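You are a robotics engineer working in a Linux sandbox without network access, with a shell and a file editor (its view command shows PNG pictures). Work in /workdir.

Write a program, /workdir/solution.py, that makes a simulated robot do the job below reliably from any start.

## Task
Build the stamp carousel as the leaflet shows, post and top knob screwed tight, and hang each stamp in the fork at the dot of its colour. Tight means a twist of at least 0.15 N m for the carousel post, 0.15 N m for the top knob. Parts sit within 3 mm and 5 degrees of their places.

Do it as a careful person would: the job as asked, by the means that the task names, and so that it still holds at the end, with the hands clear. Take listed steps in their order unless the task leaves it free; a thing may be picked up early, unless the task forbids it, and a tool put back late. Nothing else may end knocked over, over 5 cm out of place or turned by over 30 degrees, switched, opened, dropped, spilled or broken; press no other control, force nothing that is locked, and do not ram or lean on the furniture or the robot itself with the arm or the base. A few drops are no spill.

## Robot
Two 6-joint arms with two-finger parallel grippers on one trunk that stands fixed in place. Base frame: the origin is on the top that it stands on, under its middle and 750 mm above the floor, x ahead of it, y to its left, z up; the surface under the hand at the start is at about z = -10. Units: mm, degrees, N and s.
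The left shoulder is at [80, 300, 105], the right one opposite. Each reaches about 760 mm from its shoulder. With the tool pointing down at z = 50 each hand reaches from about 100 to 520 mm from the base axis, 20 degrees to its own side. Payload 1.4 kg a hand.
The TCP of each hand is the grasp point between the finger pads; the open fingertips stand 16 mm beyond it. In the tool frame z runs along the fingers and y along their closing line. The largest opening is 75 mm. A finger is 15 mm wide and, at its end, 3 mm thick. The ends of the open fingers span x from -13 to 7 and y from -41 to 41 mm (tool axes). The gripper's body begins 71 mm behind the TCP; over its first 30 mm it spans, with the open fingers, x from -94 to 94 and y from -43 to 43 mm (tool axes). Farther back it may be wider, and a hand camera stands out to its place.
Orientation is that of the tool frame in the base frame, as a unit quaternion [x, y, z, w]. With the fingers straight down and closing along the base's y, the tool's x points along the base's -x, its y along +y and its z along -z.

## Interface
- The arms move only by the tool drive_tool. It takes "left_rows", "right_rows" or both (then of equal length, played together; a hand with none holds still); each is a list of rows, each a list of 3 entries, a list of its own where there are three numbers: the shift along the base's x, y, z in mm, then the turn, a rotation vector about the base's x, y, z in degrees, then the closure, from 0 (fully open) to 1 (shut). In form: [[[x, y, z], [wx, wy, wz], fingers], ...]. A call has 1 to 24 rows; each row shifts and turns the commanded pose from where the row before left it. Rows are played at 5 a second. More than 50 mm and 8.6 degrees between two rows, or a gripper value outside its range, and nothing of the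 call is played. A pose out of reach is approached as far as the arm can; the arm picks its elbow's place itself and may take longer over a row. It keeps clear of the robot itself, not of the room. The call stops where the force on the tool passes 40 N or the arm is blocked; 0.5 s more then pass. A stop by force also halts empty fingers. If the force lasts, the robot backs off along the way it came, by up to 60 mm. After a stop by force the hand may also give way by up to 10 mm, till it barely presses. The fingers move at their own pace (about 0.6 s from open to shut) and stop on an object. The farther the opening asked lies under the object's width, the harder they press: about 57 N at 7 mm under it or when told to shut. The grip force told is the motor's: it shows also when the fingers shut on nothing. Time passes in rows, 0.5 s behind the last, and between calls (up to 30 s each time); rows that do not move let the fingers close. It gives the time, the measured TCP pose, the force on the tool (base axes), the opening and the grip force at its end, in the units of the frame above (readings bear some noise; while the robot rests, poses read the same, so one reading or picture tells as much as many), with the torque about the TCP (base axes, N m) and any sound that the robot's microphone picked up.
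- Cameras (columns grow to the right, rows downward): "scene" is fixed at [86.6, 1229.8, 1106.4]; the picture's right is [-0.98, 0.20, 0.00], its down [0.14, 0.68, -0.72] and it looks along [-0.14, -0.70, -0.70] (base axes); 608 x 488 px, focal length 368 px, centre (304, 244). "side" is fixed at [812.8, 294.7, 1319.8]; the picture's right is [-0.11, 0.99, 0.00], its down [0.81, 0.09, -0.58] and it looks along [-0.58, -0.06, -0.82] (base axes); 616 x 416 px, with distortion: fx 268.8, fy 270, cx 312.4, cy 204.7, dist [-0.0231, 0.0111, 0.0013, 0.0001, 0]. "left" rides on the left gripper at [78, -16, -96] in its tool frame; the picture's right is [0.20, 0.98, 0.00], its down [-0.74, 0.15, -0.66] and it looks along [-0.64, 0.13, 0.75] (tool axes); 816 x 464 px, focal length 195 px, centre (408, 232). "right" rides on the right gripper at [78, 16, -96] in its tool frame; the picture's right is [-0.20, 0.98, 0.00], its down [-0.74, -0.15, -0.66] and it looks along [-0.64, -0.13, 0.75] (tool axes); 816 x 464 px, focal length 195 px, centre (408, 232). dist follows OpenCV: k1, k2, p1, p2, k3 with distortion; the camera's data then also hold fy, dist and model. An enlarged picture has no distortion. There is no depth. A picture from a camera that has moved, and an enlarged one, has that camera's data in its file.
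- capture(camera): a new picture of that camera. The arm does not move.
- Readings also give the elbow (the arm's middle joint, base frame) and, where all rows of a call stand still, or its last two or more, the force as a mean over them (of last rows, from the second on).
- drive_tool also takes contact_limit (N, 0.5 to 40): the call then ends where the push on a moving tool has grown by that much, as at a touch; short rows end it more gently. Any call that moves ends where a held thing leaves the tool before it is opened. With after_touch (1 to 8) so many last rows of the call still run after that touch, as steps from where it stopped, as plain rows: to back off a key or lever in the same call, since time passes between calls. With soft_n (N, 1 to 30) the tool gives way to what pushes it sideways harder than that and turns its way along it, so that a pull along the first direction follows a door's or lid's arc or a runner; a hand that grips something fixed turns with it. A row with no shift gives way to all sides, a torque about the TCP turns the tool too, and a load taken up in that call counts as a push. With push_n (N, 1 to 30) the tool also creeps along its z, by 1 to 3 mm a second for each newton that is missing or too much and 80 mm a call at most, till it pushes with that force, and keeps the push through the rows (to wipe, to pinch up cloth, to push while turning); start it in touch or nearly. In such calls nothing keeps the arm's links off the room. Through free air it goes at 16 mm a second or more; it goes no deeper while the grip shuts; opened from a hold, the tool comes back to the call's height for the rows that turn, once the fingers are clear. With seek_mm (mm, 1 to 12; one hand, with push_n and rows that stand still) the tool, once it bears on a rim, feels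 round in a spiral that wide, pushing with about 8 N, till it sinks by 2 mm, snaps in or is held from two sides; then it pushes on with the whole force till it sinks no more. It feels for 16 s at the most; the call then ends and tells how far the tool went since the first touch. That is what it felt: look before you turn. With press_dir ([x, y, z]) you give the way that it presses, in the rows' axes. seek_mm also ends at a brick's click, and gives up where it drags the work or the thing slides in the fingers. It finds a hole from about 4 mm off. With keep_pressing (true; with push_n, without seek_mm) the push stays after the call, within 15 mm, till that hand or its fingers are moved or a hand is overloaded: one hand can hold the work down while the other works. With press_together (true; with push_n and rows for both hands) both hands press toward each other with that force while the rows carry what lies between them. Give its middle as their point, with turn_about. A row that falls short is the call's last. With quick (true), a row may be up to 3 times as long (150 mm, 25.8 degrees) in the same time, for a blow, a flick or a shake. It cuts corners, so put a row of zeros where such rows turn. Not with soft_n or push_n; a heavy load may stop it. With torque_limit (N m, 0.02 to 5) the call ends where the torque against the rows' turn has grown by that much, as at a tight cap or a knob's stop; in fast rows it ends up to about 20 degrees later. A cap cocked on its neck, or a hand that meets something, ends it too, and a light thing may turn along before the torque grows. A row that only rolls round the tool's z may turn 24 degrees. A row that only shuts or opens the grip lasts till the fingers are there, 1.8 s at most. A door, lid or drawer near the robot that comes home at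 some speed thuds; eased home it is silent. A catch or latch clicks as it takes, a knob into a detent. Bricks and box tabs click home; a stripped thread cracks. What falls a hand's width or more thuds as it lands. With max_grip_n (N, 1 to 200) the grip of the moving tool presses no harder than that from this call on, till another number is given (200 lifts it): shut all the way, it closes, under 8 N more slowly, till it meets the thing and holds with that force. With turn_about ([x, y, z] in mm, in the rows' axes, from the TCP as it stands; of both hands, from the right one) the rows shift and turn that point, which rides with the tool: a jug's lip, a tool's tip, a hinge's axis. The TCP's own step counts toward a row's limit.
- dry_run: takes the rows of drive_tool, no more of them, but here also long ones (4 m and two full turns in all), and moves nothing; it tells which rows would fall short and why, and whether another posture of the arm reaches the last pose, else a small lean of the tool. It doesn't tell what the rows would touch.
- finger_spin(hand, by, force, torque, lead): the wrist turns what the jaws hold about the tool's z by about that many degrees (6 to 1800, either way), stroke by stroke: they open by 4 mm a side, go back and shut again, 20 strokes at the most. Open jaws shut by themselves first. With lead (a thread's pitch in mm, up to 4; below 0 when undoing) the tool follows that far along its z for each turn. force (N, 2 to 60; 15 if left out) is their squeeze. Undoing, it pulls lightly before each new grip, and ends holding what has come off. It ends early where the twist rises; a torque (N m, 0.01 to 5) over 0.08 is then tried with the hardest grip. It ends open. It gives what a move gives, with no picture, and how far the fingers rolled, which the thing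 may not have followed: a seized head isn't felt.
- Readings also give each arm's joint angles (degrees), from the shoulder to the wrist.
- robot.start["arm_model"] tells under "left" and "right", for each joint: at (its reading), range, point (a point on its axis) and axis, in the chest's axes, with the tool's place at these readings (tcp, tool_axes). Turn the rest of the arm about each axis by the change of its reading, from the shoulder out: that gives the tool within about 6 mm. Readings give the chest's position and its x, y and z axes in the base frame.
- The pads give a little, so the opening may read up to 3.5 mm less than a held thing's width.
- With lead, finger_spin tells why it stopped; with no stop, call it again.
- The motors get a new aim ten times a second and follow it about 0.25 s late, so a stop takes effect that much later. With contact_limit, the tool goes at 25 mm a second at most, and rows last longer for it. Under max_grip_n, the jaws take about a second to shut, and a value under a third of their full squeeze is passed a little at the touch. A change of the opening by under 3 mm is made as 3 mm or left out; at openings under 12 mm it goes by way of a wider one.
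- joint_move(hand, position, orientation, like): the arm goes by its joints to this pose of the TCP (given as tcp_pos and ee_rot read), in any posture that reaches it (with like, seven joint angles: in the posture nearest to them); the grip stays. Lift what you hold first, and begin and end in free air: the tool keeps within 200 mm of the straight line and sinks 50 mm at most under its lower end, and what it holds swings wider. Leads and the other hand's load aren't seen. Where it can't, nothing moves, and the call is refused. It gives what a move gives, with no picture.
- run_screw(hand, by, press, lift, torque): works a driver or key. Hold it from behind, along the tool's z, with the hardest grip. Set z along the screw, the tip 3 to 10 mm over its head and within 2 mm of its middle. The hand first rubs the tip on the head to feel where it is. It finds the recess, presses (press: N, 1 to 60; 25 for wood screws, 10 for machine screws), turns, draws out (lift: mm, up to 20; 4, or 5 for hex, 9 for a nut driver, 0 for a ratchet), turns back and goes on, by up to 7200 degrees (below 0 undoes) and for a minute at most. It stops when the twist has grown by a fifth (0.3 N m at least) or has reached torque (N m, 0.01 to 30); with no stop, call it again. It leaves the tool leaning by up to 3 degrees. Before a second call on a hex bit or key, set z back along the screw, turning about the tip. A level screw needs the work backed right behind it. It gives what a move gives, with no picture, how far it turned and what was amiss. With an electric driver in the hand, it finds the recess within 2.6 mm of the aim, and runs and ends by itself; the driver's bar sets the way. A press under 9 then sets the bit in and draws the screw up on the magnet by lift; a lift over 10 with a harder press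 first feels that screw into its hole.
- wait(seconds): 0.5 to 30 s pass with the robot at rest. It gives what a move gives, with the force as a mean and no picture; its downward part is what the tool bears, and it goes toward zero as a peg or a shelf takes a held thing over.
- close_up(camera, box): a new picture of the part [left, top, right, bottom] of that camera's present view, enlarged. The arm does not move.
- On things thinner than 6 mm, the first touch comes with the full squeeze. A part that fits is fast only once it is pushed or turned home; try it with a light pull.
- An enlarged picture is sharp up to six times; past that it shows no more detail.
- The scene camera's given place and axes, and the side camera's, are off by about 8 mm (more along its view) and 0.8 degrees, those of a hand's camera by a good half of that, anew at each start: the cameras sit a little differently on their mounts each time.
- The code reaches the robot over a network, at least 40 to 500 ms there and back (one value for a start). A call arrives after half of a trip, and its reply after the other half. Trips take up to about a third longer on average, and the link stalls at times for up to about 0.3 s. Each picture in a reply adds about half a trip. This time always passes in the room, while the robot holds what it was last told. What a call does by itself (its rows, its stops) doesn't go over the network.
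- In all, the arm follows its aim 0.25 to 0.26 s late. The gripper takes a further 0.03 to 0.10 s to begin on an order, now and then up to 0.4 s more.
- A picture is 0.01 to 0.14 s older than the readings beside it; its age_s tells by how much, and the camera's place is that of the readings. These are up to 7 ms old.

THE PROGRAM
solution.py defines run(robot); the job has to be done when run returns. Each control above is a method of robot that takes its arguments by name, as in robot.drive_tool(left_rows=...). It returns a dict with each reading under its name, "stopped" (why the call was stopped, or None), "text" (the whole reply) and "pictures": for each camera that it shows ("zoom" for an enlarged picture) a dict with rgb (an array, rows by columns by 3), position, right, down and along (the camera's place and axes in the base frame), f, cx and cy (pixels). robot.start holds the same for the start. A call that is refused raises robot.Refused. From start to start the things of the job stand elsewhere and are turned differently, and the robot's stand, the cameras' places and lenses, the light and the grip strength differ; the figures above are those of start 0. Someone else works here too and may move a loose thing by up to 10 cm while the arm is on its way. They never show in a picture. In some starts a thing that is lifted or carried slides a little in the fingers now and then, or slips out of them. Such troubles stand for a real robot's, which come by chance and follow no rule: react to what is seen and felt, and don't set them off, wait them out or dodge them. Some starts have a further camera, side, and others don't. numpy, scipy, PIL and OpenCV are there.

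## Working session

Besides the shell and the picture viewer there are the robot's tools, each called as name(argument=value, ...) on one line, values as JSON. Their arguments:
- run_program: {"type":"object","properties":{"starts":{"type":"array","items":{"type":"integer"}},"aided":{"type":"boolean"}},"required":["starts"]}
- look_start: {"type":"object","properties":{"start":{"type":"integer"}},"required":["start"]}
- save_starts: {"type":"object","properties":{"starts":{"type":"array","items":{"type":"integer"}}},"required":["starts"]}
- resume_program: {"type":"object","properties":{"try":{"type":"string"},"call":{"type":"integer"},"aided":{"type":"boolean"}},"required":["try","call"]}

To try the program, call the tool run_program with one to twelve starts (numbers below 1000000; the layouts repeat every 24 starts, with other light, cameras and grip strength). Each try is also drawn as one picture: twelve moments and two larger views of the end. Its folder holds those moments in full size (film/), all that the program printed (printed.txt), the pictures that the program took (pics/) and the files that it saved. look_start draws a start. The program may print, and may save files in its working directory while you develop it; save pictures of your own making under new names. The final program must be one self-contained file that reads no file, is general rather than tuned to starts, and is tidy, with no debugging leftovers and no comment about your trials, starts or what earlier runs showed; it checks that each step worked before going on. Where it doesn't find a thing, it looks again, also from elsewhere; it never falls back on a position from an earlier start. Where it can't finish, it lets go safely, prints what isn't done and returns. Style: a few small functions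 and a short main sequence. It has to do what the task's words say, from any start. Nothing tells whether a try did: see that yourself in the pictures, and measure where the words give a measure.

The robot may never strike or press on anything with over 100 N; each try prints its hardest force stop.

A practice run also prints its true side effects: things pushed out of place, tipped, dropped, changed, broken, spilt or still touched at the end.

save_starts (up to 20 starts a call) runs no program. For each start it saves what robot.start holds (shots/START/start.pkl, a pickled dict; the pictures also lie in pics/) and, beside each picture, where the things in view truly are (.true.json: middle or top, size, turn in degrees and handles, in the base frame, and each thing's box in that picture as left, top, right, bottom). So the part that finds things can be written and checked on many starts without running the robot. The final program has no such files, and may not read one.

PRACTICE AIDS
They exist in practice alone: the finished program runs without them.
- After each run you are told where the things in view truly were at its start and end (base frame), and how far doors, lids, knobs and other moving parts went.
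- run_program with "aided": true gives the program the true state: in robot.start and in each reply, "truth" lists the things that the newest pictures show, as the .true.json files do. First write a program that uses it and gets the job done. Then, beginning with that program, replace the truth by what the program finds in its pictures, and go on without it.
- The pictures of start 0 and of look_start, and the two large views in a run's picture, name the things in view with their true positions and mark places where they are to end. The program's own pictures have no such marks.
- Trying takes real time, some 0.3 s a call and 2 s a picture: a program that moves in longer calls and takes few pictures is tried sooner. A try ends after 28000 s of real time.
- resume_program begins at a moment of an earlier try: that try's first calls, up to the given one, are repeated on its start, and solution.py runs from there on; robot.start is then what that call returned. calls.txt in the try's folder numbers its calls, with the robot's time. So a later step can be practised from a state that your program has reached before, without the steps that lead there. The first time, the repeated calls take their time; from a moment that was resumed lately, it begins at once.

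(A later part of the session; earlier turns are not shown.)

```bash
cd /workdir && wc -l src/*.py dev/*.py
```

```text
   119 src/10_geom.py
    56 src/15_kin.py
   156 src/20_arm.py
   197 src/25_parts.py
   189 src/30_view.py
   106 src/35_calib.py
   205 src/40_plan.py
    78 src/50_survey.py
   111 src/55_find.py
   175 src/60_skills.py
   133 src/70_build.py
   121 src/80_main.py
    50 dev/a1.py
     7 dev/a2.py
    41 dev/a3.py
    38 dev/a4.py
    59 dev/aid.py
    16 dev/b1.py
     5 dev/b2.py
    16 dev/b3.py
    41 dev/b4.py
    28 dev/b5.py
     8 dev/b6.py
    14 dev/c1.py
     6 dev/c2.py
    10 dev/c3.py
    14 dev/c4.py
     9 dev/c5.py
    12 dev/c6.py
     9 dev/c7.py
    21 dev/c8.py
    15 dev/cr.py
    17 dev/d1.py
    10 dev/d2.py
     8 dev/dr.py
     7 dev/dr2.py
    27 dev/e1.py
    22 dev/e2.py
    12 dev/e3.py
    25 dev/e4.py
    17 dev/e5.py
    19 dev/f1.py
    36 dev/f2.py
    16 dev/f3.py
    22 dev/g1.py
     7 dev/g1a.py
    17 dev/g2.py
    15 dev/g3.py
    15 dev/g4.py
    20 dev/h1.py
    11 dev/h2.py
    32 dev/h3.py
    15 dev/i1.py
    19 dev/i2.py
    21 dev/i3.py
    14 dev/i4.py
    25 dev/i5.py
    23 dev/kin0.py
    75 dev/lib0.py
   127 dev/off.py
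    39 dev/rec.py
     9 dev/show.py
    48 dev/sim.py
     8 dev/tq.py
     8 dev/truth.py
    37 dev/v0.py
  2888 total
```

```bash
cd /workdir && cat src/10_geom.py src/15_kin.py src/20_arm.py
```

```text
"""Builds the stamp carousel and hangs the stamps, guided by the hand cameras.

Poses are 4x4 matrices in a frame like the base frame, but with the desk top at z = 0.
A part's own frame has its origin in the middle of its underside and z along its axis.
Lengths are in mm and angles in degrees.
"""
import copy
from contextlib import suppress
from functools import cached_property
from itertools import islice

import cv2
import numpy as np
from scipy import ndimage
from scipy.optimize import least_squares
from scipy.spatial.transform import Rotation

EX, EY, EZ = AXES = np.eye(3)


class Trouble(Exception):
    """A step did not work out."""


# ---------------------------------------------------------------- geometry

def norm(v):
    return np.sqrt(np.einsum("...i,...i", v, v))


def unit(v):
    return v / (norm(v)[..., None] + 1e-12)


def pose(position=(0, 0, 0), turn=(0, 0, 0)):
    """Poses from positions and rotation vectors."""
    position, turn = np.broadcast_arrays(position, turn)
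    matrices = Rotation.from_rotvec(np.radians(turn).reshape(-1, 3)).as_matrix()
    T = np.zeros(turn.shape[:-1] + (4, 4))
    T[..., :3, :3], T[..., :3, 3], T[..., 3, 3] = matrices.reshape(turn.shape + (3,)), position, 1
    return T


def turned(axis, angle, position=(0, 0, 0)):
    return pose(position, np.multiply.outer(angle, axis))


def lifted(T, height):
    return pose(np.multiply.outer(height, EZ)) @ T


def inv(T):
    return np.linalg.inv(T)


def apply(T, points):
    return np.asarray(points) @ T[:3, :3].T + T[:3, 3]


def nudged(T, twist):
    """T shifted by twist[:3] and turned about its own origin by twist[3:]."""
    out = pose(turn=twist[..., 3:]) @ T
    out[..., :3, 3] = T[..., :3, 3] + twist[..., :3]
    return out


def twist_between(A, B):
    turn = Rotation.from_matrix((B @ inv(A))[..., :3, :3]).as_rotvec(degrees=True)
    return np.concatenate([B[..., :3, 3] - A[..., :3, 3], turn], -1)


def aligned(T, axis=EZ):
    """T with its z turned onto an axis the short way."""
    cross = np.cross(T[:3, 2], axis)
    angle = np.degrees(np.arctan2(norm(cross), T[:3, 2] @ axis))
    return nudged(T, np.r_[0, 0, 0, angle * unit(cross + 1e-9 * T[:3, 0])])


def lean(T):
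    return np.degrees(np.arccos(np.clip(T[..., 2, 2], -1, 1)))


def heading(angle):
    a = np.radians(angle)
    return np.stack([np.cos(a), np.sin(a), 0 * a], -1)


def bearing(v):
    return np.degrees(np.arctan2(v[..., 1], v[..., 0]))


def wrap(angle):
    return (angle + 180) % 360 - 180


def grid(*axes):
    return np.stack(np.meshgrid(*axes, indexing="ij"), -1).reshape(-1, len(axes)).astype(float)


def segments(corners, step):
    """Points along a polyline, with its direction at each."""
    corners = np.asarray(corners, float)
    points, along = [], []
    for a, b in zip(corners, corners[1:]):
        n = max(1, int(norm(b - a) / step))
        points.append(a + np.outer((np.arange(n) + .5) / n, b - a))
        along.append(np.tile(unit(b - a), (n, 1)))
    return np.vstack(points), np.vstack(along)


def circle(centre, radius, step):
    angles = np.linspace(0, 360, max(12, int(6.3 * radius / step)), endpoint=False)
    return centre + radius * heading(angles), heading(angles + 90)


def joined(edges):
    return tuple(np.vstack(column) for column in zip(*edges))


# ---------------------------------------------------------------- kinematics

JOINTS = [((0, 0, 0), EZ), ((20, 0, 0), EY), ((0, 0, 264), EY),
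          ((245, 0, 60), EY), ((74, 0, 0), EZ), ((0, 0, 0), EX)]
FLANGE = pose((166.3, 0, -44), (0, 90, 0))
LOWEST = np.array([-140, -80, -58, -85, -85, -116])
HIGHEST = np.array([140, 110, 82, 86, 85, 116])
MASSES = [(0, (0, 0, 0)), (1.3, (0, 0, 132)), (1, (122, 0, 30)),
          (.45, (74, 0, 0)), (.9, (56, 0, 0)), (.2, (86, 0, -44))]


def links(q):
    """The poses of the six links and of the tool, from the shoulder's mount."""
    T, frames = np.eye(4), []
    for angle, (offset, axis) in zip(np.moveaxis(q, -1, 0), JOINTS):
        T = T @ turned(axis, angle, offset)
        frames.append(T)
    return frames + [T @ FLANGE]


def joints(T):
    """The angles that give a tool pose; the elbow comes out straight where it is too far."""
    W = T @ inv(FLANGE)
    wrist = W[..., :3, 3]
    swing = bearing(wrist)
    R = turned(EZ, -swing) @ W
    pitch = np.arctan2(-R[..., 2, 0], R[..., 0, 0])
    yaw = np.arcsin(np.clip(R[..., 1, 0], -1, 1))
    roll = np.arctan2(-R[..., 1, 2], R[..., 1, 1])
    out = norm(wrist[..., :2]) - 20 - 74 * np.cos(pitch)
    up = wrist[..., 2] + 74 * np.sin(pitch)
    upper, fore = 264, np.hypot(245, 60)
    bend = np.arccos(np.clip((out ** 2 + up ** 2 - upper ** 2 - fore ** 2) / (2 * upper * fore), -1, 1))
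    shoulder = np.arctan2(out, up) - np.arctan2(fore * np.sin(bend), upper + fore * np.cos(bend))
    elbow = bend - np.arctan2(245, 60)
    angles = np.radians(swing), shoulder, elbow, pitch - shoulder - elbow, yaw, roll
    return np.degrees(np.stack(angles, -1))


def slack(q):
    return np.minimum(q - LOWEST, HIGHEST - q).min(-1)


def torques(frames, point, force, carried_by=6):
    """The joints' torques (N m) under a force at a point."""
    moments = [(np.cross(point - T[..., :3, 3], force) * (T[..., :3, :3] @ axis)).sum(-1)
               for T, (_, axis) in zip(frames, JOINTS)]
    return np.stack(moments, -1) / 1000 * (np.arange(6) < carried_by)


def weight(q):
    frames = links(q)
    return sum(torques(frames, frames[i][..., :3, :] @ (*centre, 1), -9.81 * mass * EZ, i + 1)
               for i, (mass, centre) in enumerate(MASSES) if mass)


# ---------------------------------------------------------------- arms

# An arm's calibration, by rows: joint offsets, sag per N m, play, mount twist, camera twist.
USUAL = np.array([[0, 0, 0, -1, 0, 0], [0, .04, .06, .22, .85, 0], [.15, 0, 0, .1, .15, .3],
                  [0, 0, 5, 0, -.8, 0], [0, 0, 0, 0, 0, 0]])
SPREAD = np.array([[.7, .7, .7, 2.5, 2.5, 2.5], [0, .04, .08, .3, .5, 0], [.07, .03, .03, .07, .1, .2],
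                   [3, 3, 6, .5, .5, .1], [4, 4, 4, .5, .5, .5]])
CAMERAS = {"left": pose((77.9, -16.6, -96.8), (-34.32, -27.94, 74.72)),
           "right": pose((78.7, 17.3, -96.9), (-29.5, -36.24, 96.83))}
STIFFNESS = np.radians([80, 80, 80, 10, 10, 10])
ROCKING = np.outer(np.r_[np.repeat(1.9 * (-.9) ** np.arange(11), 2), 0, 0], (-1, -1, 1, -1, 1, -1))
WIDE_OPEN = 75


class Arm:
    """Moves an arm by its true joint angles, q, making up for its errors and its friction."""

    def __init__(self, robot, name):
        self.robot, self.name = robot, name
        self.nominal_mount = pose((60, 300 if name == "left" else -300, 105))
        self.calibration, self.play, self.load = USUAL.copy(), np.zeros(6), None
        self.bias, self.balance = np.zeros(6), np.ones(3)
        self.motors = self.aim = self.reading(robot.start)
        self.gap = self.opening = robot.start[name + "_finger_gap"]
        self.command, self.ready, self.twist = None, False, 0
        self.berth, self.haven, self.shunned = self.q, self.tool, []

    @property
    def mount(self):
        return nudged(self.nominal_mount, self.calibration[3])

    @property
    def camera(self):
        return nudged(CAMERAS[self.name], self.calibration[4])

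    @property
    def q(self):
        return self.motors + self.error(self.motors, self.play)

    @property
    def tool(self):
        return self.tool_at(self.motors, self.play)

    def error(self, motors, play):
        offset, sag, backlash = self.calibration[:3]
        return offset + sag * weight(motors) - backlash * play

    def tool_at(self, motors, play):
        return self.mount @ links(motors + self.error(motors, play))[-1]

    def solve(self, T):
        return joints(inv(self.mount) @ T)

    def slack(self, q):
        return slack(q - self.calibration[0])

    def lead(self, q, sense):
        """How far each motor's aim must lead for the joint to move up (sense 1) or down (-1)."""
        frames = links(q)
        load = torques(frames, frames[-1][..., :3, 3], -(self.load.newtons if self.load else 0) * EZ)
        band = [.4, .31, .34, .6, .7, .75] + abs(weight(q) + load) * [0, .115, .125, .65, .72, 0]
        return sense * band + self.bias - (.03 * weight(q) + load) / STIFFNESS

    def reading(self, reply):
        turn = Rotation.from_quat(reply[self.name + "_ee_rot"]).as_rotvec(degrees=True)
        return joints(inv(self.nominal_mount) @ pose(reply[self.name + "_tcp_pos"], turn))

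    def take(self, reply):
        motors = self.reading(reply)
        self.play = np.clip(self.play + 4 * np.sign(self.aim - motors) * abs(motors - self.motors), -1, 1)
        self.motors, self.gap = motors, reply[self.name + "_finger_gap"]
        self.twist = reply[self.name + "_wrist_torque"][2]
        if self.load:
            self.load.T = self.tool @ self.load.in_hand

    def reset_aim(self):
        """Makes the commanded pose known again by setting it to where the arm is."""
        self.aim = np.clip(self.motors, LOWEST - 1, HIGHEST + 1)
        T = self.command = self.nominal_mount @ links(self.aim)[-1]
        like = self.robot.wait(seconds=.5)[self.name + "_joint angles"]
        with suppress(self.robot.Refused):
            self.take(self.robot.joint_move(hand=self.name, position=T[:3, 3].tolist(), like=like,
                                            orientation=Rotation.from_matrix(T[:3, :3]).as_quat().tolist()))

    def row(self, aim):
        """The row that leads to an aim, rounded as the robot rounds it so that no error adds up."""
        step = twist_between(self.command, self.nominal_mount @ links(aim)[-1])
        shift, turn = step[:3].round(1), step[3:].round(2)
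        self.aim, self.command = aim, nudged(self.command, np.r_[shift, turn])
        return [shift.tolist(), turn.tolist(), float(np.clip(1 - self.opening / WIDE_OPEN, 0, 1))]

    def drive(self, aims, **options):
        """Plays motor aims, one to a row."""
        if self.command is None:
            self.reset_aim()
        for first in range(0, len(aims), 24):
            rows = [self.row(aim) for aim in aims[first:first + 24]]
            reply = self.robot.drive_tool(**{self.name + "_rows": rows}, **options)
            self.take(reply)
            if reply["stopped"] or "out of reach" in reply["text"]:
                self.aim, self.command = self.motors, None
                raise Trouble(reply["stopped"] or "out of reach")

    def paced(self, aims, pace):
        """Evenly spaced aims along a chain of them, then a short rest."""
        aims = resampled(np.vstack([self.aim, aims]), 8 * len(aims))
        T = links(aims)[-1]
        steps = twist_between(T[:-1], T[1:])
        way = np.r_[0, np.cumsum(np.maximum(norm(steps[:, :3]) / 45, norm(steps[:, 3:]) / 8) + 1e-6)]
        return np.vstack([resampled(aims, int(way[-1] / pace) + 1, way)[1:]] + 4 * [aims[-1]])

    def aims(self, q, sense):
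        if self.slack(q).min() < -6:
            raise Trouble("out of reach")
        return np.clip(q - self.error(q, sense) + self.lead(q, sense), LOWEST - 1.8, HIGHEST + 1.8)

    def follow(self, path, pace=1., **options):
        sense = np.zeros((len(path) + 1, 6))
        for i, step in enumerate(np.diff(np.vstack([self.q, path]), axis=0)):
            sense[i + 1] = np.clip(sense[i] + step / .15, -1, 1)
        self.drive(self.paced(self.aims(path, sense[1:]), pace), **options)

    def through(self, poses, pace=.25, **options):
        self.follow(self.solve(poses), pace, **options)

    def line(self, goal, pace=.25):
        self.through(nudged(self.tool, np.outer(np.linspace(0, 1, 13)[1:], twist_between(self.tool, goal))), pace)

    def rock(self, goal):
        """Eases the tool onto a nearby pose with small fading swings, which cancel the friction."""
        self.drive(self.aims(self.solve(goal), ROCKING), quick=True)
        self.play = np.zeros(6)

    def settle(self, goal, tolerance=1.5):
        """Brings the tool to a pose in free air."""
        if norm(twist_between(self.tool, goal)) > 6:
            self.line(goal)
        for _ in range(3):
            self.rock(goal)
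            self.bias += .45 * (self.aim - self.motors - self.lead(self.q, 0)).clip(-1, 1)
            if norm(twist_between(self.tool, goal)) < tolerance:
                break

    def grip(self, opening, force=200):
        self.opening = opening
        self.drive(3 * [self.aim], max_grip_n=force)

    def pinches(self, part):
        return -4 < self.gap - part.width < 2


def resampled(path, steps, way=None):
    way = np.arange(len(path)) if way is None else way
    return np.stack([np.interp(np.linspace(0, way[-1], steps + 1), way, column) for column in path.T], -1)
```

```bash
cd /workdir && cat src/25_parts.py src/30_view.py
```

```text
# ---------------------------------------------------------------- shapes

# The dots, anticlockwise round the wheel, as they look where its grey is 130.
COLOURS = {"red": (140, 43, 39), "blue": (40, 57, 116), "green": (42, 92, 54), "yellow": (175, 137, 34),
           "purple": (88, 51, 107), "white": (185, 180, 166), "orange": (170, 81, 35), "black": (40, 38, 37)}
BOARD = 8


class Body:
    """A solid with a pose T. Subclasses give its bounds, edges and distance."""
    T, rgb, leeway = None, None, 1

    def hides(self, points, eye):
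        start = apply(inv(self.T), points)
        ray = apply(inv(self.T), eye) - start + 1e-9
        walls = (self.bounds[:, None] - start) / ray
        near, far = walls.min(0).max(1).clip(0), walls.max(0).min(1).clip(max=1)
        crossing = far > near
        depths = np.linspace(near[crossing], far[crossing], 40)
        crossing[crossing] = self.holds(start[crossing] + depths[..., None] * ray[crossing]).any(0)
        return crossing

    def holds(self, points):
        return self.distance(points) < -.15

    def room(self, places):
        return self.distance(apply(inv(self.T), places))


class Box(Body):
    def __init__(self, low, high, T=None):
        self.bounds, self.T = np.array([low, high], float), T

    def distance(self, points):
        beyond = np.maximum(self.bounds[0] - points, points - self.bounds[1])
        return norm(beyond.clip(0)) + beyond.max(-1).clip(max=0)

    def edges(self, eye, step):
        corners = grid(*self.bounds.T)
        return [segments(corners[[i, i | bit]], step) for i in range(8) for bit in (1, 2, 4) if not i & bit]


class Board(Box):
    """A flat top, which the fingertips may come nearer to than to other things."""
    leeway = 4

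    def __init__(self, width, length, T=None):
        super().__init__((-width / 2, -length / 2, -900), (width / 2, length / 2, 0), T)

    def edges(self, eye, step):
        return [segments(grid(*self.bounds.T)[[1, 3, 7, 5, 1]], step)]

    def beside(self, places):
        """How far places lie outside its outline; below zero within it."""
        return self.room(places - 400 * EZ)


class Leaflet(Box):
    def __init__(self, T):
        super().__init__((-210, 0, 0), (210, 400, 297), T)

    def edges(self, eye, step):
        return [segments(grid(*self.bounds.T)[[0, 1, 5, 4, 0]], step)]


class Balls(Body):
    def __init__(self, centres, radii):
        self.centres, self.radii, self.T = centres, radii, np.eye(4)
        self.bounds = np.array([centres.min(0) - radii.max(), centres.max(0) + radii.max()])

    def distance(self, points):
        return np.min([norm(points - centre) - r for centre, r in zip(self.centres, self.radii)], 0)


class Group(Body):
    """Parts that move as one with the first of them."""

    def __init__(self, parts):
        self.first, self.bounds = parts[0], parts[0].bounds
        self.places = {part: inv(self.T) @ part.T for part in parts}

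    @property
    def T(self):
        return self.first.T

    @T.setter
    def T(self, T):
        for part, place in self.places.items():
            part.T = T @ place

    def hides(self, points, eye):
        return np.any([part.hides(points, eye) for part in self.places], 0)

    def edges(self, eye, step):
        return [(apply(place, points), along @ place[:3, :3].T) for part, place in self.places.items()
                for points, along in part.edges(apply(inv(place), eye), step)]


class Part(Body):
    """A turned part: a profile of (radius, height), where it is pinched, and the tilts it may rest at."""

    def __init__(self, name, profile, bore=0, pinch=0, newtons=.2, rgb=None, rests=()):
        self.name, self.profile, self.bore, self.pinch = name, np.array(profile, float), bore, pinch
        self.rgb, self.rests = rgb, turned(EX, [0, *rests])
        self.radius, self.height = self.profile.max(0)
        self.width = 2 * np.interp(pinch, *self.profile.T[::-1])
        self.bounds = np.array([[-self.radius, -self.radius, 0], [self.radius, self.radius, self.height]])
        self.bands = [(a, b) for a, b in zip(self.profile, self.profile[1:]) if b[1] - a[1] > 3]
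        self.newtons, self.in_hand, self.mounted = newtons, None, False

    @property
    def middle(self):
        return apply(self.T, self.height / 2 * EZ)

    def outline(self):
        return np.unique(joined(Part.edges(self, 99 * EX, 20) + self.edges(99 * EX, 20))[0], axis=0)

    @cached_property
    def core(self):
        """Points that show the part's colour from any side."""
        heights = np.linspace(self.profile[0, 1], self.height, 12)[1:-1]
        radii = .7 * np.interp(heights, *self.profile.T[::-1])
        return np.vstack([z * EZ + r * heading(np.arange(0, 360, 600 / r)) for z, r in zip(heights, radii)])

    def distance(self, points):
        out, up = norm(points[..., :2]), points[..., 2]
        beyond = [(out - max(a[0], b[0]), np.maximum(a[1] - up, up - b[1])) for a, b in self.bands]
        return np.min([np.hypot(r.clip(0), z.clip(0)) + np.maximum(r, z).clip(max=0) for r, z in beyond], 0)

    def holds(self, points):
        out, up = norm(points[..., :2]), points[..., 2]
        wall = np.minimum(*(np.interp(up + d, *self.profile.T[::-1], 0, 0) for d in (-.15, .15)))
        return (out < wall - .15) & (out >= 1.04 * self.bore)

    def edges(self, eye, step):
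        rims = [p for p in self.profile if p[0]] + [(self.bore, z) for z in (0, self.height) if self.bore]
        found = [circle(z * EZ, r, step) for r, z in rims]
        for (r0, z0), (r1, z1) in self.bands:
            facing = (r0 + (r1 - r0) * (eye[2] - z0) / (z1 - z0)) / (norm(eye[:2]) + 1e-9)
            if r1 and abs(facing) < 1:
                for side in heading(bearing(eye) + np.degrees(np.arccos(facing)) * np.array([-1, 1])):
                    found.append(segments([r0 * side + z0 * EZ, r1 * side + z1 * EZ], step))
        return found


class Stamp(Part):
    CHIN, block = 45.5, Box((-20, -10, 3), (20, 10, 17.2))

    def __init__(self, colour):
        handle = [(7.35, 17.2), (4.5, 22), (4.5, self.CHIN), (11.5, self.CHIN), (11.5, 57.6), (0, 60)]
        super().__init__(colour + " stamp", handle, pinch=54.5, rgb=COLOURS[colour], rests=(78, 88, 97))
        self.colour, self.radius, self.rests = colour, 23, np.vstack([self.rests, turned(EY, [19, 102])])
        self.bounds[:, 0] = -20, 20

    def distance(self, points):
        return np.minimum(super().distance(points), self.block.distance(points))

    def holds(self, points):
        return super().holds(points) | self.block.holds(points)

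    def edges(self, eye, step):
        return super().edges(eye, step) + self.block.edges(eye, step)


class Wheel(Part):
    """Fork k points along 45 k degrees; COLOURS lists the dots in that order."""
    PLATE, DOT_RING, SLOT_END, SLOT_HALF = 4, 43, 62.8, 5.28

    def __init__(self):
        super().__init__("wheel", [(89.3, 0), (89.3, 4), (13.95, 4), (13.95, 18.85)], bore=4.2, pinch=13, newtons=2.3)

    def holds(self, points):
        across = heading((bearing(points) + 22.5) % 45 - 22.5) * norm(points[..., :2])[..., None]
        return super().holds(points) & ((across[..., 0] < self.SLOT_END) | (abs(across[..., 1]) > self.SLOT_HALF))

    def edges(self, eye, step):
        found = [circle(self.height * EZ, r, step) for r in (self.bore, self.width / 2)]
        rim = self.radius * heading(np.linspace(6, 39, 5))
        slot = np.array([(self.SLOT_END, self.SLOT_HALF, 0), (82.5, self.SLOT_HALF, 0)])
        points, along = joined([circle(self.DOT_RING * EX, 7.9, step), segments(rim - self.PLATE * EZ, step),
                                segments(np.vstack([slot[::-1] * (1, -1, 1), slot, rim]), step)])
        return found + [(apply(T, points + self.PLATE * EZ), apply(T, along)) for T in turned(EZ, 45 * np.arange(8))]


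def make_parts():
    post = [(13.1, 0), (13.1, 14), (8, 17), (8, 52), (4, 52), (4, 91.9), (2.9, 91.9), (2.9, 100.5), (2, 101.3)]
    knob = [(8.9, 0), (8.9, 12), (15.3, 12), (15, 22.2), (0, 25)]
    parts = [Part("foot", [(60, .3), (60, 12), (3, 16), (3, 26.9), (2.1, 27.8)]),
             Part("post", post, pinch=38, newtons=1.3, rgb=(92, 90, 85), rests=(91, 97)),
             Part("collar", [(12, 0), (12, 11)], bore=4.3, pinch=7.5, rgb=(95, 74, 27), rests=(32, 90)),
             Wheel(),
             Part("spacer", [(11, 0), (11, 9.4)], bore=4.3, pinch=7, rgb=(180, 174, 163), rests=(32, 90)),
             Part("knob", knob, pinch=17, rgb=(45, 44, 44), rests=(25, 62, 90, 170)),
             *map(Stamp, COLOURS)]
    return {part.name: part for part in parts}


# ---------------------------------------------------------------- pictures

# Cuts through a finger, in the tool's frame: z, back x, front x, thickness.
FINGER = np.array([(16, -5.7, 5.7, 2.8), (-10.8, -30, 5.8, 7.6), (-22, -42, 6, 12.1), (-64, -94, 7, 31)])


def hand_blocks(gap):
    """Convex point sets that cover the hand as its own camera sees it."""
    blocks = [grid((-100, 7), (-50, 50), (-67, -120))]
    for side in (-1, 1):
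        cuts = [grid((back - m, front + m), side * (gap / 2 + np.array([-m, thick + m])), [z + m])
                for (z, back, front, thick), m in zip(FINGER, (.6, .8, 1.2, 2.5))]
        blocks += [np.vstack(pair) for pair in zip(cuts, cuts[1:])]
    return blocks


def sample(image, uv):
    """The image's values at pixel positions; zero outside it."""
    flat = np.clip(uv, -9, 3e4).reshape(-1, 2).astype(np.float32)
    out = cv2.remap(image, np.resize(flat, (len(flat) // 512 + 1, 512, 2)), None, cv2.INTER_LINEAR)
    return out.reshape((-1,) + image.shape[2:])[:len(flat)].reshape(uv.shape[:-1] + image.shape[2:])


def likeness(colours, rgb):
    """How well colours match a given one, from 0 to 1, allowing for shade."""
    mix = np.float32([(1 / 3, 1, 0), (1 / 3, -1, 1), (1 / 3, 0, -1)])
    wanted = np.log(np.float32(rgb) + 12) @ mix
    allowed = np.float32([.45, *.1 + .25 * abs(wanted[1:])])
    return np.exp(-norm((np.log(colours + 12) @ mix - wanted) / allowed) ** 2 / 2)


class View:
    """A new picture from a hand's camera, enlarged to a span in mm round a point if one is given."""

    def __init__(self, arm, point=None, span=None):
        if point is None:
            picture = arm.robot.capture(camera=arm.name)["pictures"][arm.name]
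        else:
            picture = arm.robot.close_up(camera=arm.name, box=self.box(arm, point, span))["pictures"]["zoom"]
        self.f, self.centre = picture["f"], np.array([picture["cx"], picture["cy"]]) - .5
        self.arm, self.state, self.gap = arm, (arm.motors, arm.play), arm.gap
        self.image = cv2.GaussianBlur(np.float32(picture["rgb"] * arm.balance), (0, 0), 1.0)
        self.locate()

    @staticmethod
    def box(arm, point, span):
        whole = arm.robot.start["pictures"][arm.name]
        size, v = np.array(whole["rgb"].shape[1::-1]), apply(inv(arm.tool @ arm.camera), point)
        depth = max(v[2], 1)
        half = size / 2 * np.clip(whole["f"] * span * norm(v) / depth ** 2 / size[1], 1 / 6, 1)
        middle = np.clip(whole["f"] * v[:2] / depth + (whole["cx"], whole["cy"]), half, size - half)
        return np.r_[middle - half, middle + half].round().astype(int).tolist()

    def locate(self):
        """Places the camera by the arm's present calibration, and masks the hand."""
        self.tool = self.arm.tool_at(*self.state)
        self.T = self.tool @ self.arm.camera
        self.eye = self.T[:3, 3]
        self.free = np.pad(np.full(np.array(self.image.shape[:2]) - 6, 2, np.uint8), 3)
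        for block in hand_blocks(self.gap):
            outline = self.project(apply(self.tool, block)).clip(-3e4, 3e4).astype(np.int32)
            cv2.fillConvexPoly(self.free, cv2.convexHull(outline), 1)

    def project(self, points):
        v = (points - self.eye) @ self.T[:3, :3]
        return self.centre + self.f * v[..., :2] / np.maximum(v[..., 2:], .01)

    def scale(self, point):
        """Pixels to the millimetre at a point."""
        return self.f / max((point - self.eye) @ self.T[:3, 2], 30)

    def open_at(self, points, uv):
        """Whether the hand leaves points in sight at the given pixels."""
        points, eye = apply(inv(self.tool), points), apply(inv(self.tool), self.eye)
        exits = points + (eye - points) * (5 - points[..., :1]) / (eye[0] - points[..., :1] + 1e-9)
        between = (np.maximum(abs(points), abs(exits))[..., 1] < self.gap / 2 + 1) & (exits[..., 2] > -60)
        return sample(self.free, uv) > ((points[..., 0] < 8) & ~between)

    def shows(self, points, bodies=()):
        shown = self.open_at(points, self.project(points))
        for body in bodies:
            shown[shown] = ~body.hides(points[shown], self.eye)
        return shown

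    def edges(self, body, others=()):
        """The points of a body's edges that should be in sight, with their directions."""
        step = max(6 / self.scale(body.T[:3, 3]), norm(body.bounds[1] - body.bounds[0]) / 120)
        points, along = joined(body.edges(apply(inv(body.T), self.eye), step))
        points, along = apply(body.T, points), along @ body.T[:3, :3].T
        shown = self.shows(points, {body, *others})
        return points[shown], along[shown]

    def trace(self, points, along):
        """Where edge points fall in the picture, and their normals there."""
        uv = self.project(points)
        return uv, unit(self.project(points + .1 * along) - uv)[:, ::-1] * [1, -1]

    def contrast(self, body, shifts, blur, others=()):
        """For each shift of a body, how well its edges stand out within blur (mm)."""
        points, along = (column[::len(column) // 120 + 1] for column in self.edges(body, others))
        across = self.trace(points, along)[1] * max(1.5, blur * self.scale(body.T[:3, 3]))
        uv = self.project(points + shifts[:, None])
        a, b = sample(self.image, uv + across), sample(self.image, uv - across)
        free = self.open_at(points, uv + across) & self.open_at(points, uv - across)
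        step = (a - b) / ((a + b).mean(-1, keepdims=True) / 2 + 25) * free[..., None]
        step /= np.hypot(norm(step), .25)[..., None]
        return np.sqrt((step[:, 1:] * step[:, :-1]).sum(-1).clip(0)).sum(1) / (len(points) + 8)

    def tint(self, body, shifts):
        """For each shift of a body, how much of it shows its own colour."""
        if body.rgb is None:
            return 0
        points = apply(body.T, body.core)
        uv = self.project(points + shifts[:, None])
        return (likeness(sample(self.image, uv), body.rgb) * self.open_at(points, uv)).mean(1)

    def match(self, points, along, origin, reach):
        """Seeks each point's edge within reach (pixels) along its normal.

        Gives the offsets, how clear each edge is, and how the offsets answer to a twist about origin."""
        uv, normal = self.trace(points, along)
        k = np.arange(-reach - 1, reach + 1.01, .5)
        line, aside = uv[:, None] + k[:, None] * normal[:, None], normal[:, None, ::-1] * [1, -1]
        colour = sum(sample(self.image, line + a * aside) for a in (-2, 0, 2)) / 3
        slope = norm(colour[:, 2:] - colour[:, :-2]) / (colour.mean((1, 2))[:, None] + 25)
        a, b, c = slope[:, :-2], slope[:, 1:-1], slope[:, 2:]
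        merit = b * (b >= a) * (b >= c) * np.exp(-(k[2:-2] / reach) ** 2) * self.open_at(points[:, None], line[:, 2:-2])
        best = np.arange(len(uv)), merit.argmax(1)
        a, b, c = a[best], b[best], c[best]
        offset = k[2:-2][best[1]] + .5 * np.clip(.5 * (a - c) / (a - 2 * b + c - 1e-9), -1, 1)
        pull = 10 * np.stack([((self.project(points + .1 * axis) - uv) * normal).sum(1) for axis in AXES], 1)
        return (offset, np.clip(b / .03, 0, 1) ** 2 * (merit[best] > 0),
                np.c_[pull, np.radians(np.cross(points - origin, pull))])


def robust_step(matches, sofar, prior):
    """The twist that best meets the matched edges, and their information on it."""
    offset, clear, slope, noise = (np.concatenate(column) for column in zip(*matches))
    step = np.zeros(6)
    for widen in (3, 2, 1.5, 1, 1):
        trust = clear / noise ** 2 / (1 + ((offset - slope @ step) / (widen * noise)) ** 2) / 6
        information = slope.T * trust @ slope
        step = np.linalg.solve(information + prior, slope.T @ (trust * offset) - prior @ sofar)
    met = (abs(offset - slope @ step) < 1.5 * noise) * clear
    return step, information, met.sum() / (len(met) + 8)


def fit(body, views, spread, others=(), reach=3., frame=np.eye(4)):
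    """Moves a body onto its edges in the views; spread is the doubt in its pose along the frame's axes.

    Gives the share of the edges that were met, and the information on the pose."""
    start, axes = body.T, np.kron(np.eye(2), frame[:3, :3]) / spread
    for mm in np.r_[np.geomspace(reach, .5, 5), .5]:
        origin, matches = body.T[:3, 3], []
        for view in views:
            pixels = np.clip(mm * view.scale(origin), 2, 30)
            points, along = view.edges(body, others)
            matches.append((*view.match(points, along, origin, pixels), np.full(len(points), pixels / 4)))
        step, information, share = robust_step(matches, twist_between(start, body.T), axes @ axes.T)
        body.T = nudged(body.T, step)
    return share, information


def search(body, views, poses, radius, step, others=(), heights=(0,), axes=AXES):
    """Puts the body at the one of the poses, shifted within radius, whose edges stand out best."""
    span = step * np.arange(-(radius // step), radius // step + 1)
    shifts, scores = grid(span, span, heights) @ axes, []
    for body.T in poses:
        scores.append(np.mean([view.contrast(body, shifts, .6 * step, others) + view.tint(body, shifts) / 2
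                               for view in views], 0))
    which, shift = np.unravel_index(np.argmax(scores), np.shape(scores))
    body.T = pose(shifts[shift]) @ poses[which]
    return np.max(scores)


def track(body, view, stages, spread, others=(), frame=np.eye(4)):
    """Fits a body, searching ever wider sets of poses till it fits well. Gives the share of its edges met."""
    best = -1, body.T
    for poses, radius in stages:
        search(body, [view], poses, radius, max(1.3, radius / 7), others, axes=frame[:3, :3].T)
        share = fit(body, [view], spread, others, 2.5, frame)[0]
        if share > best[0] + .06:
            best = share, body.T
        if share > .6:
            break
    share, body.T = best
    return share
```

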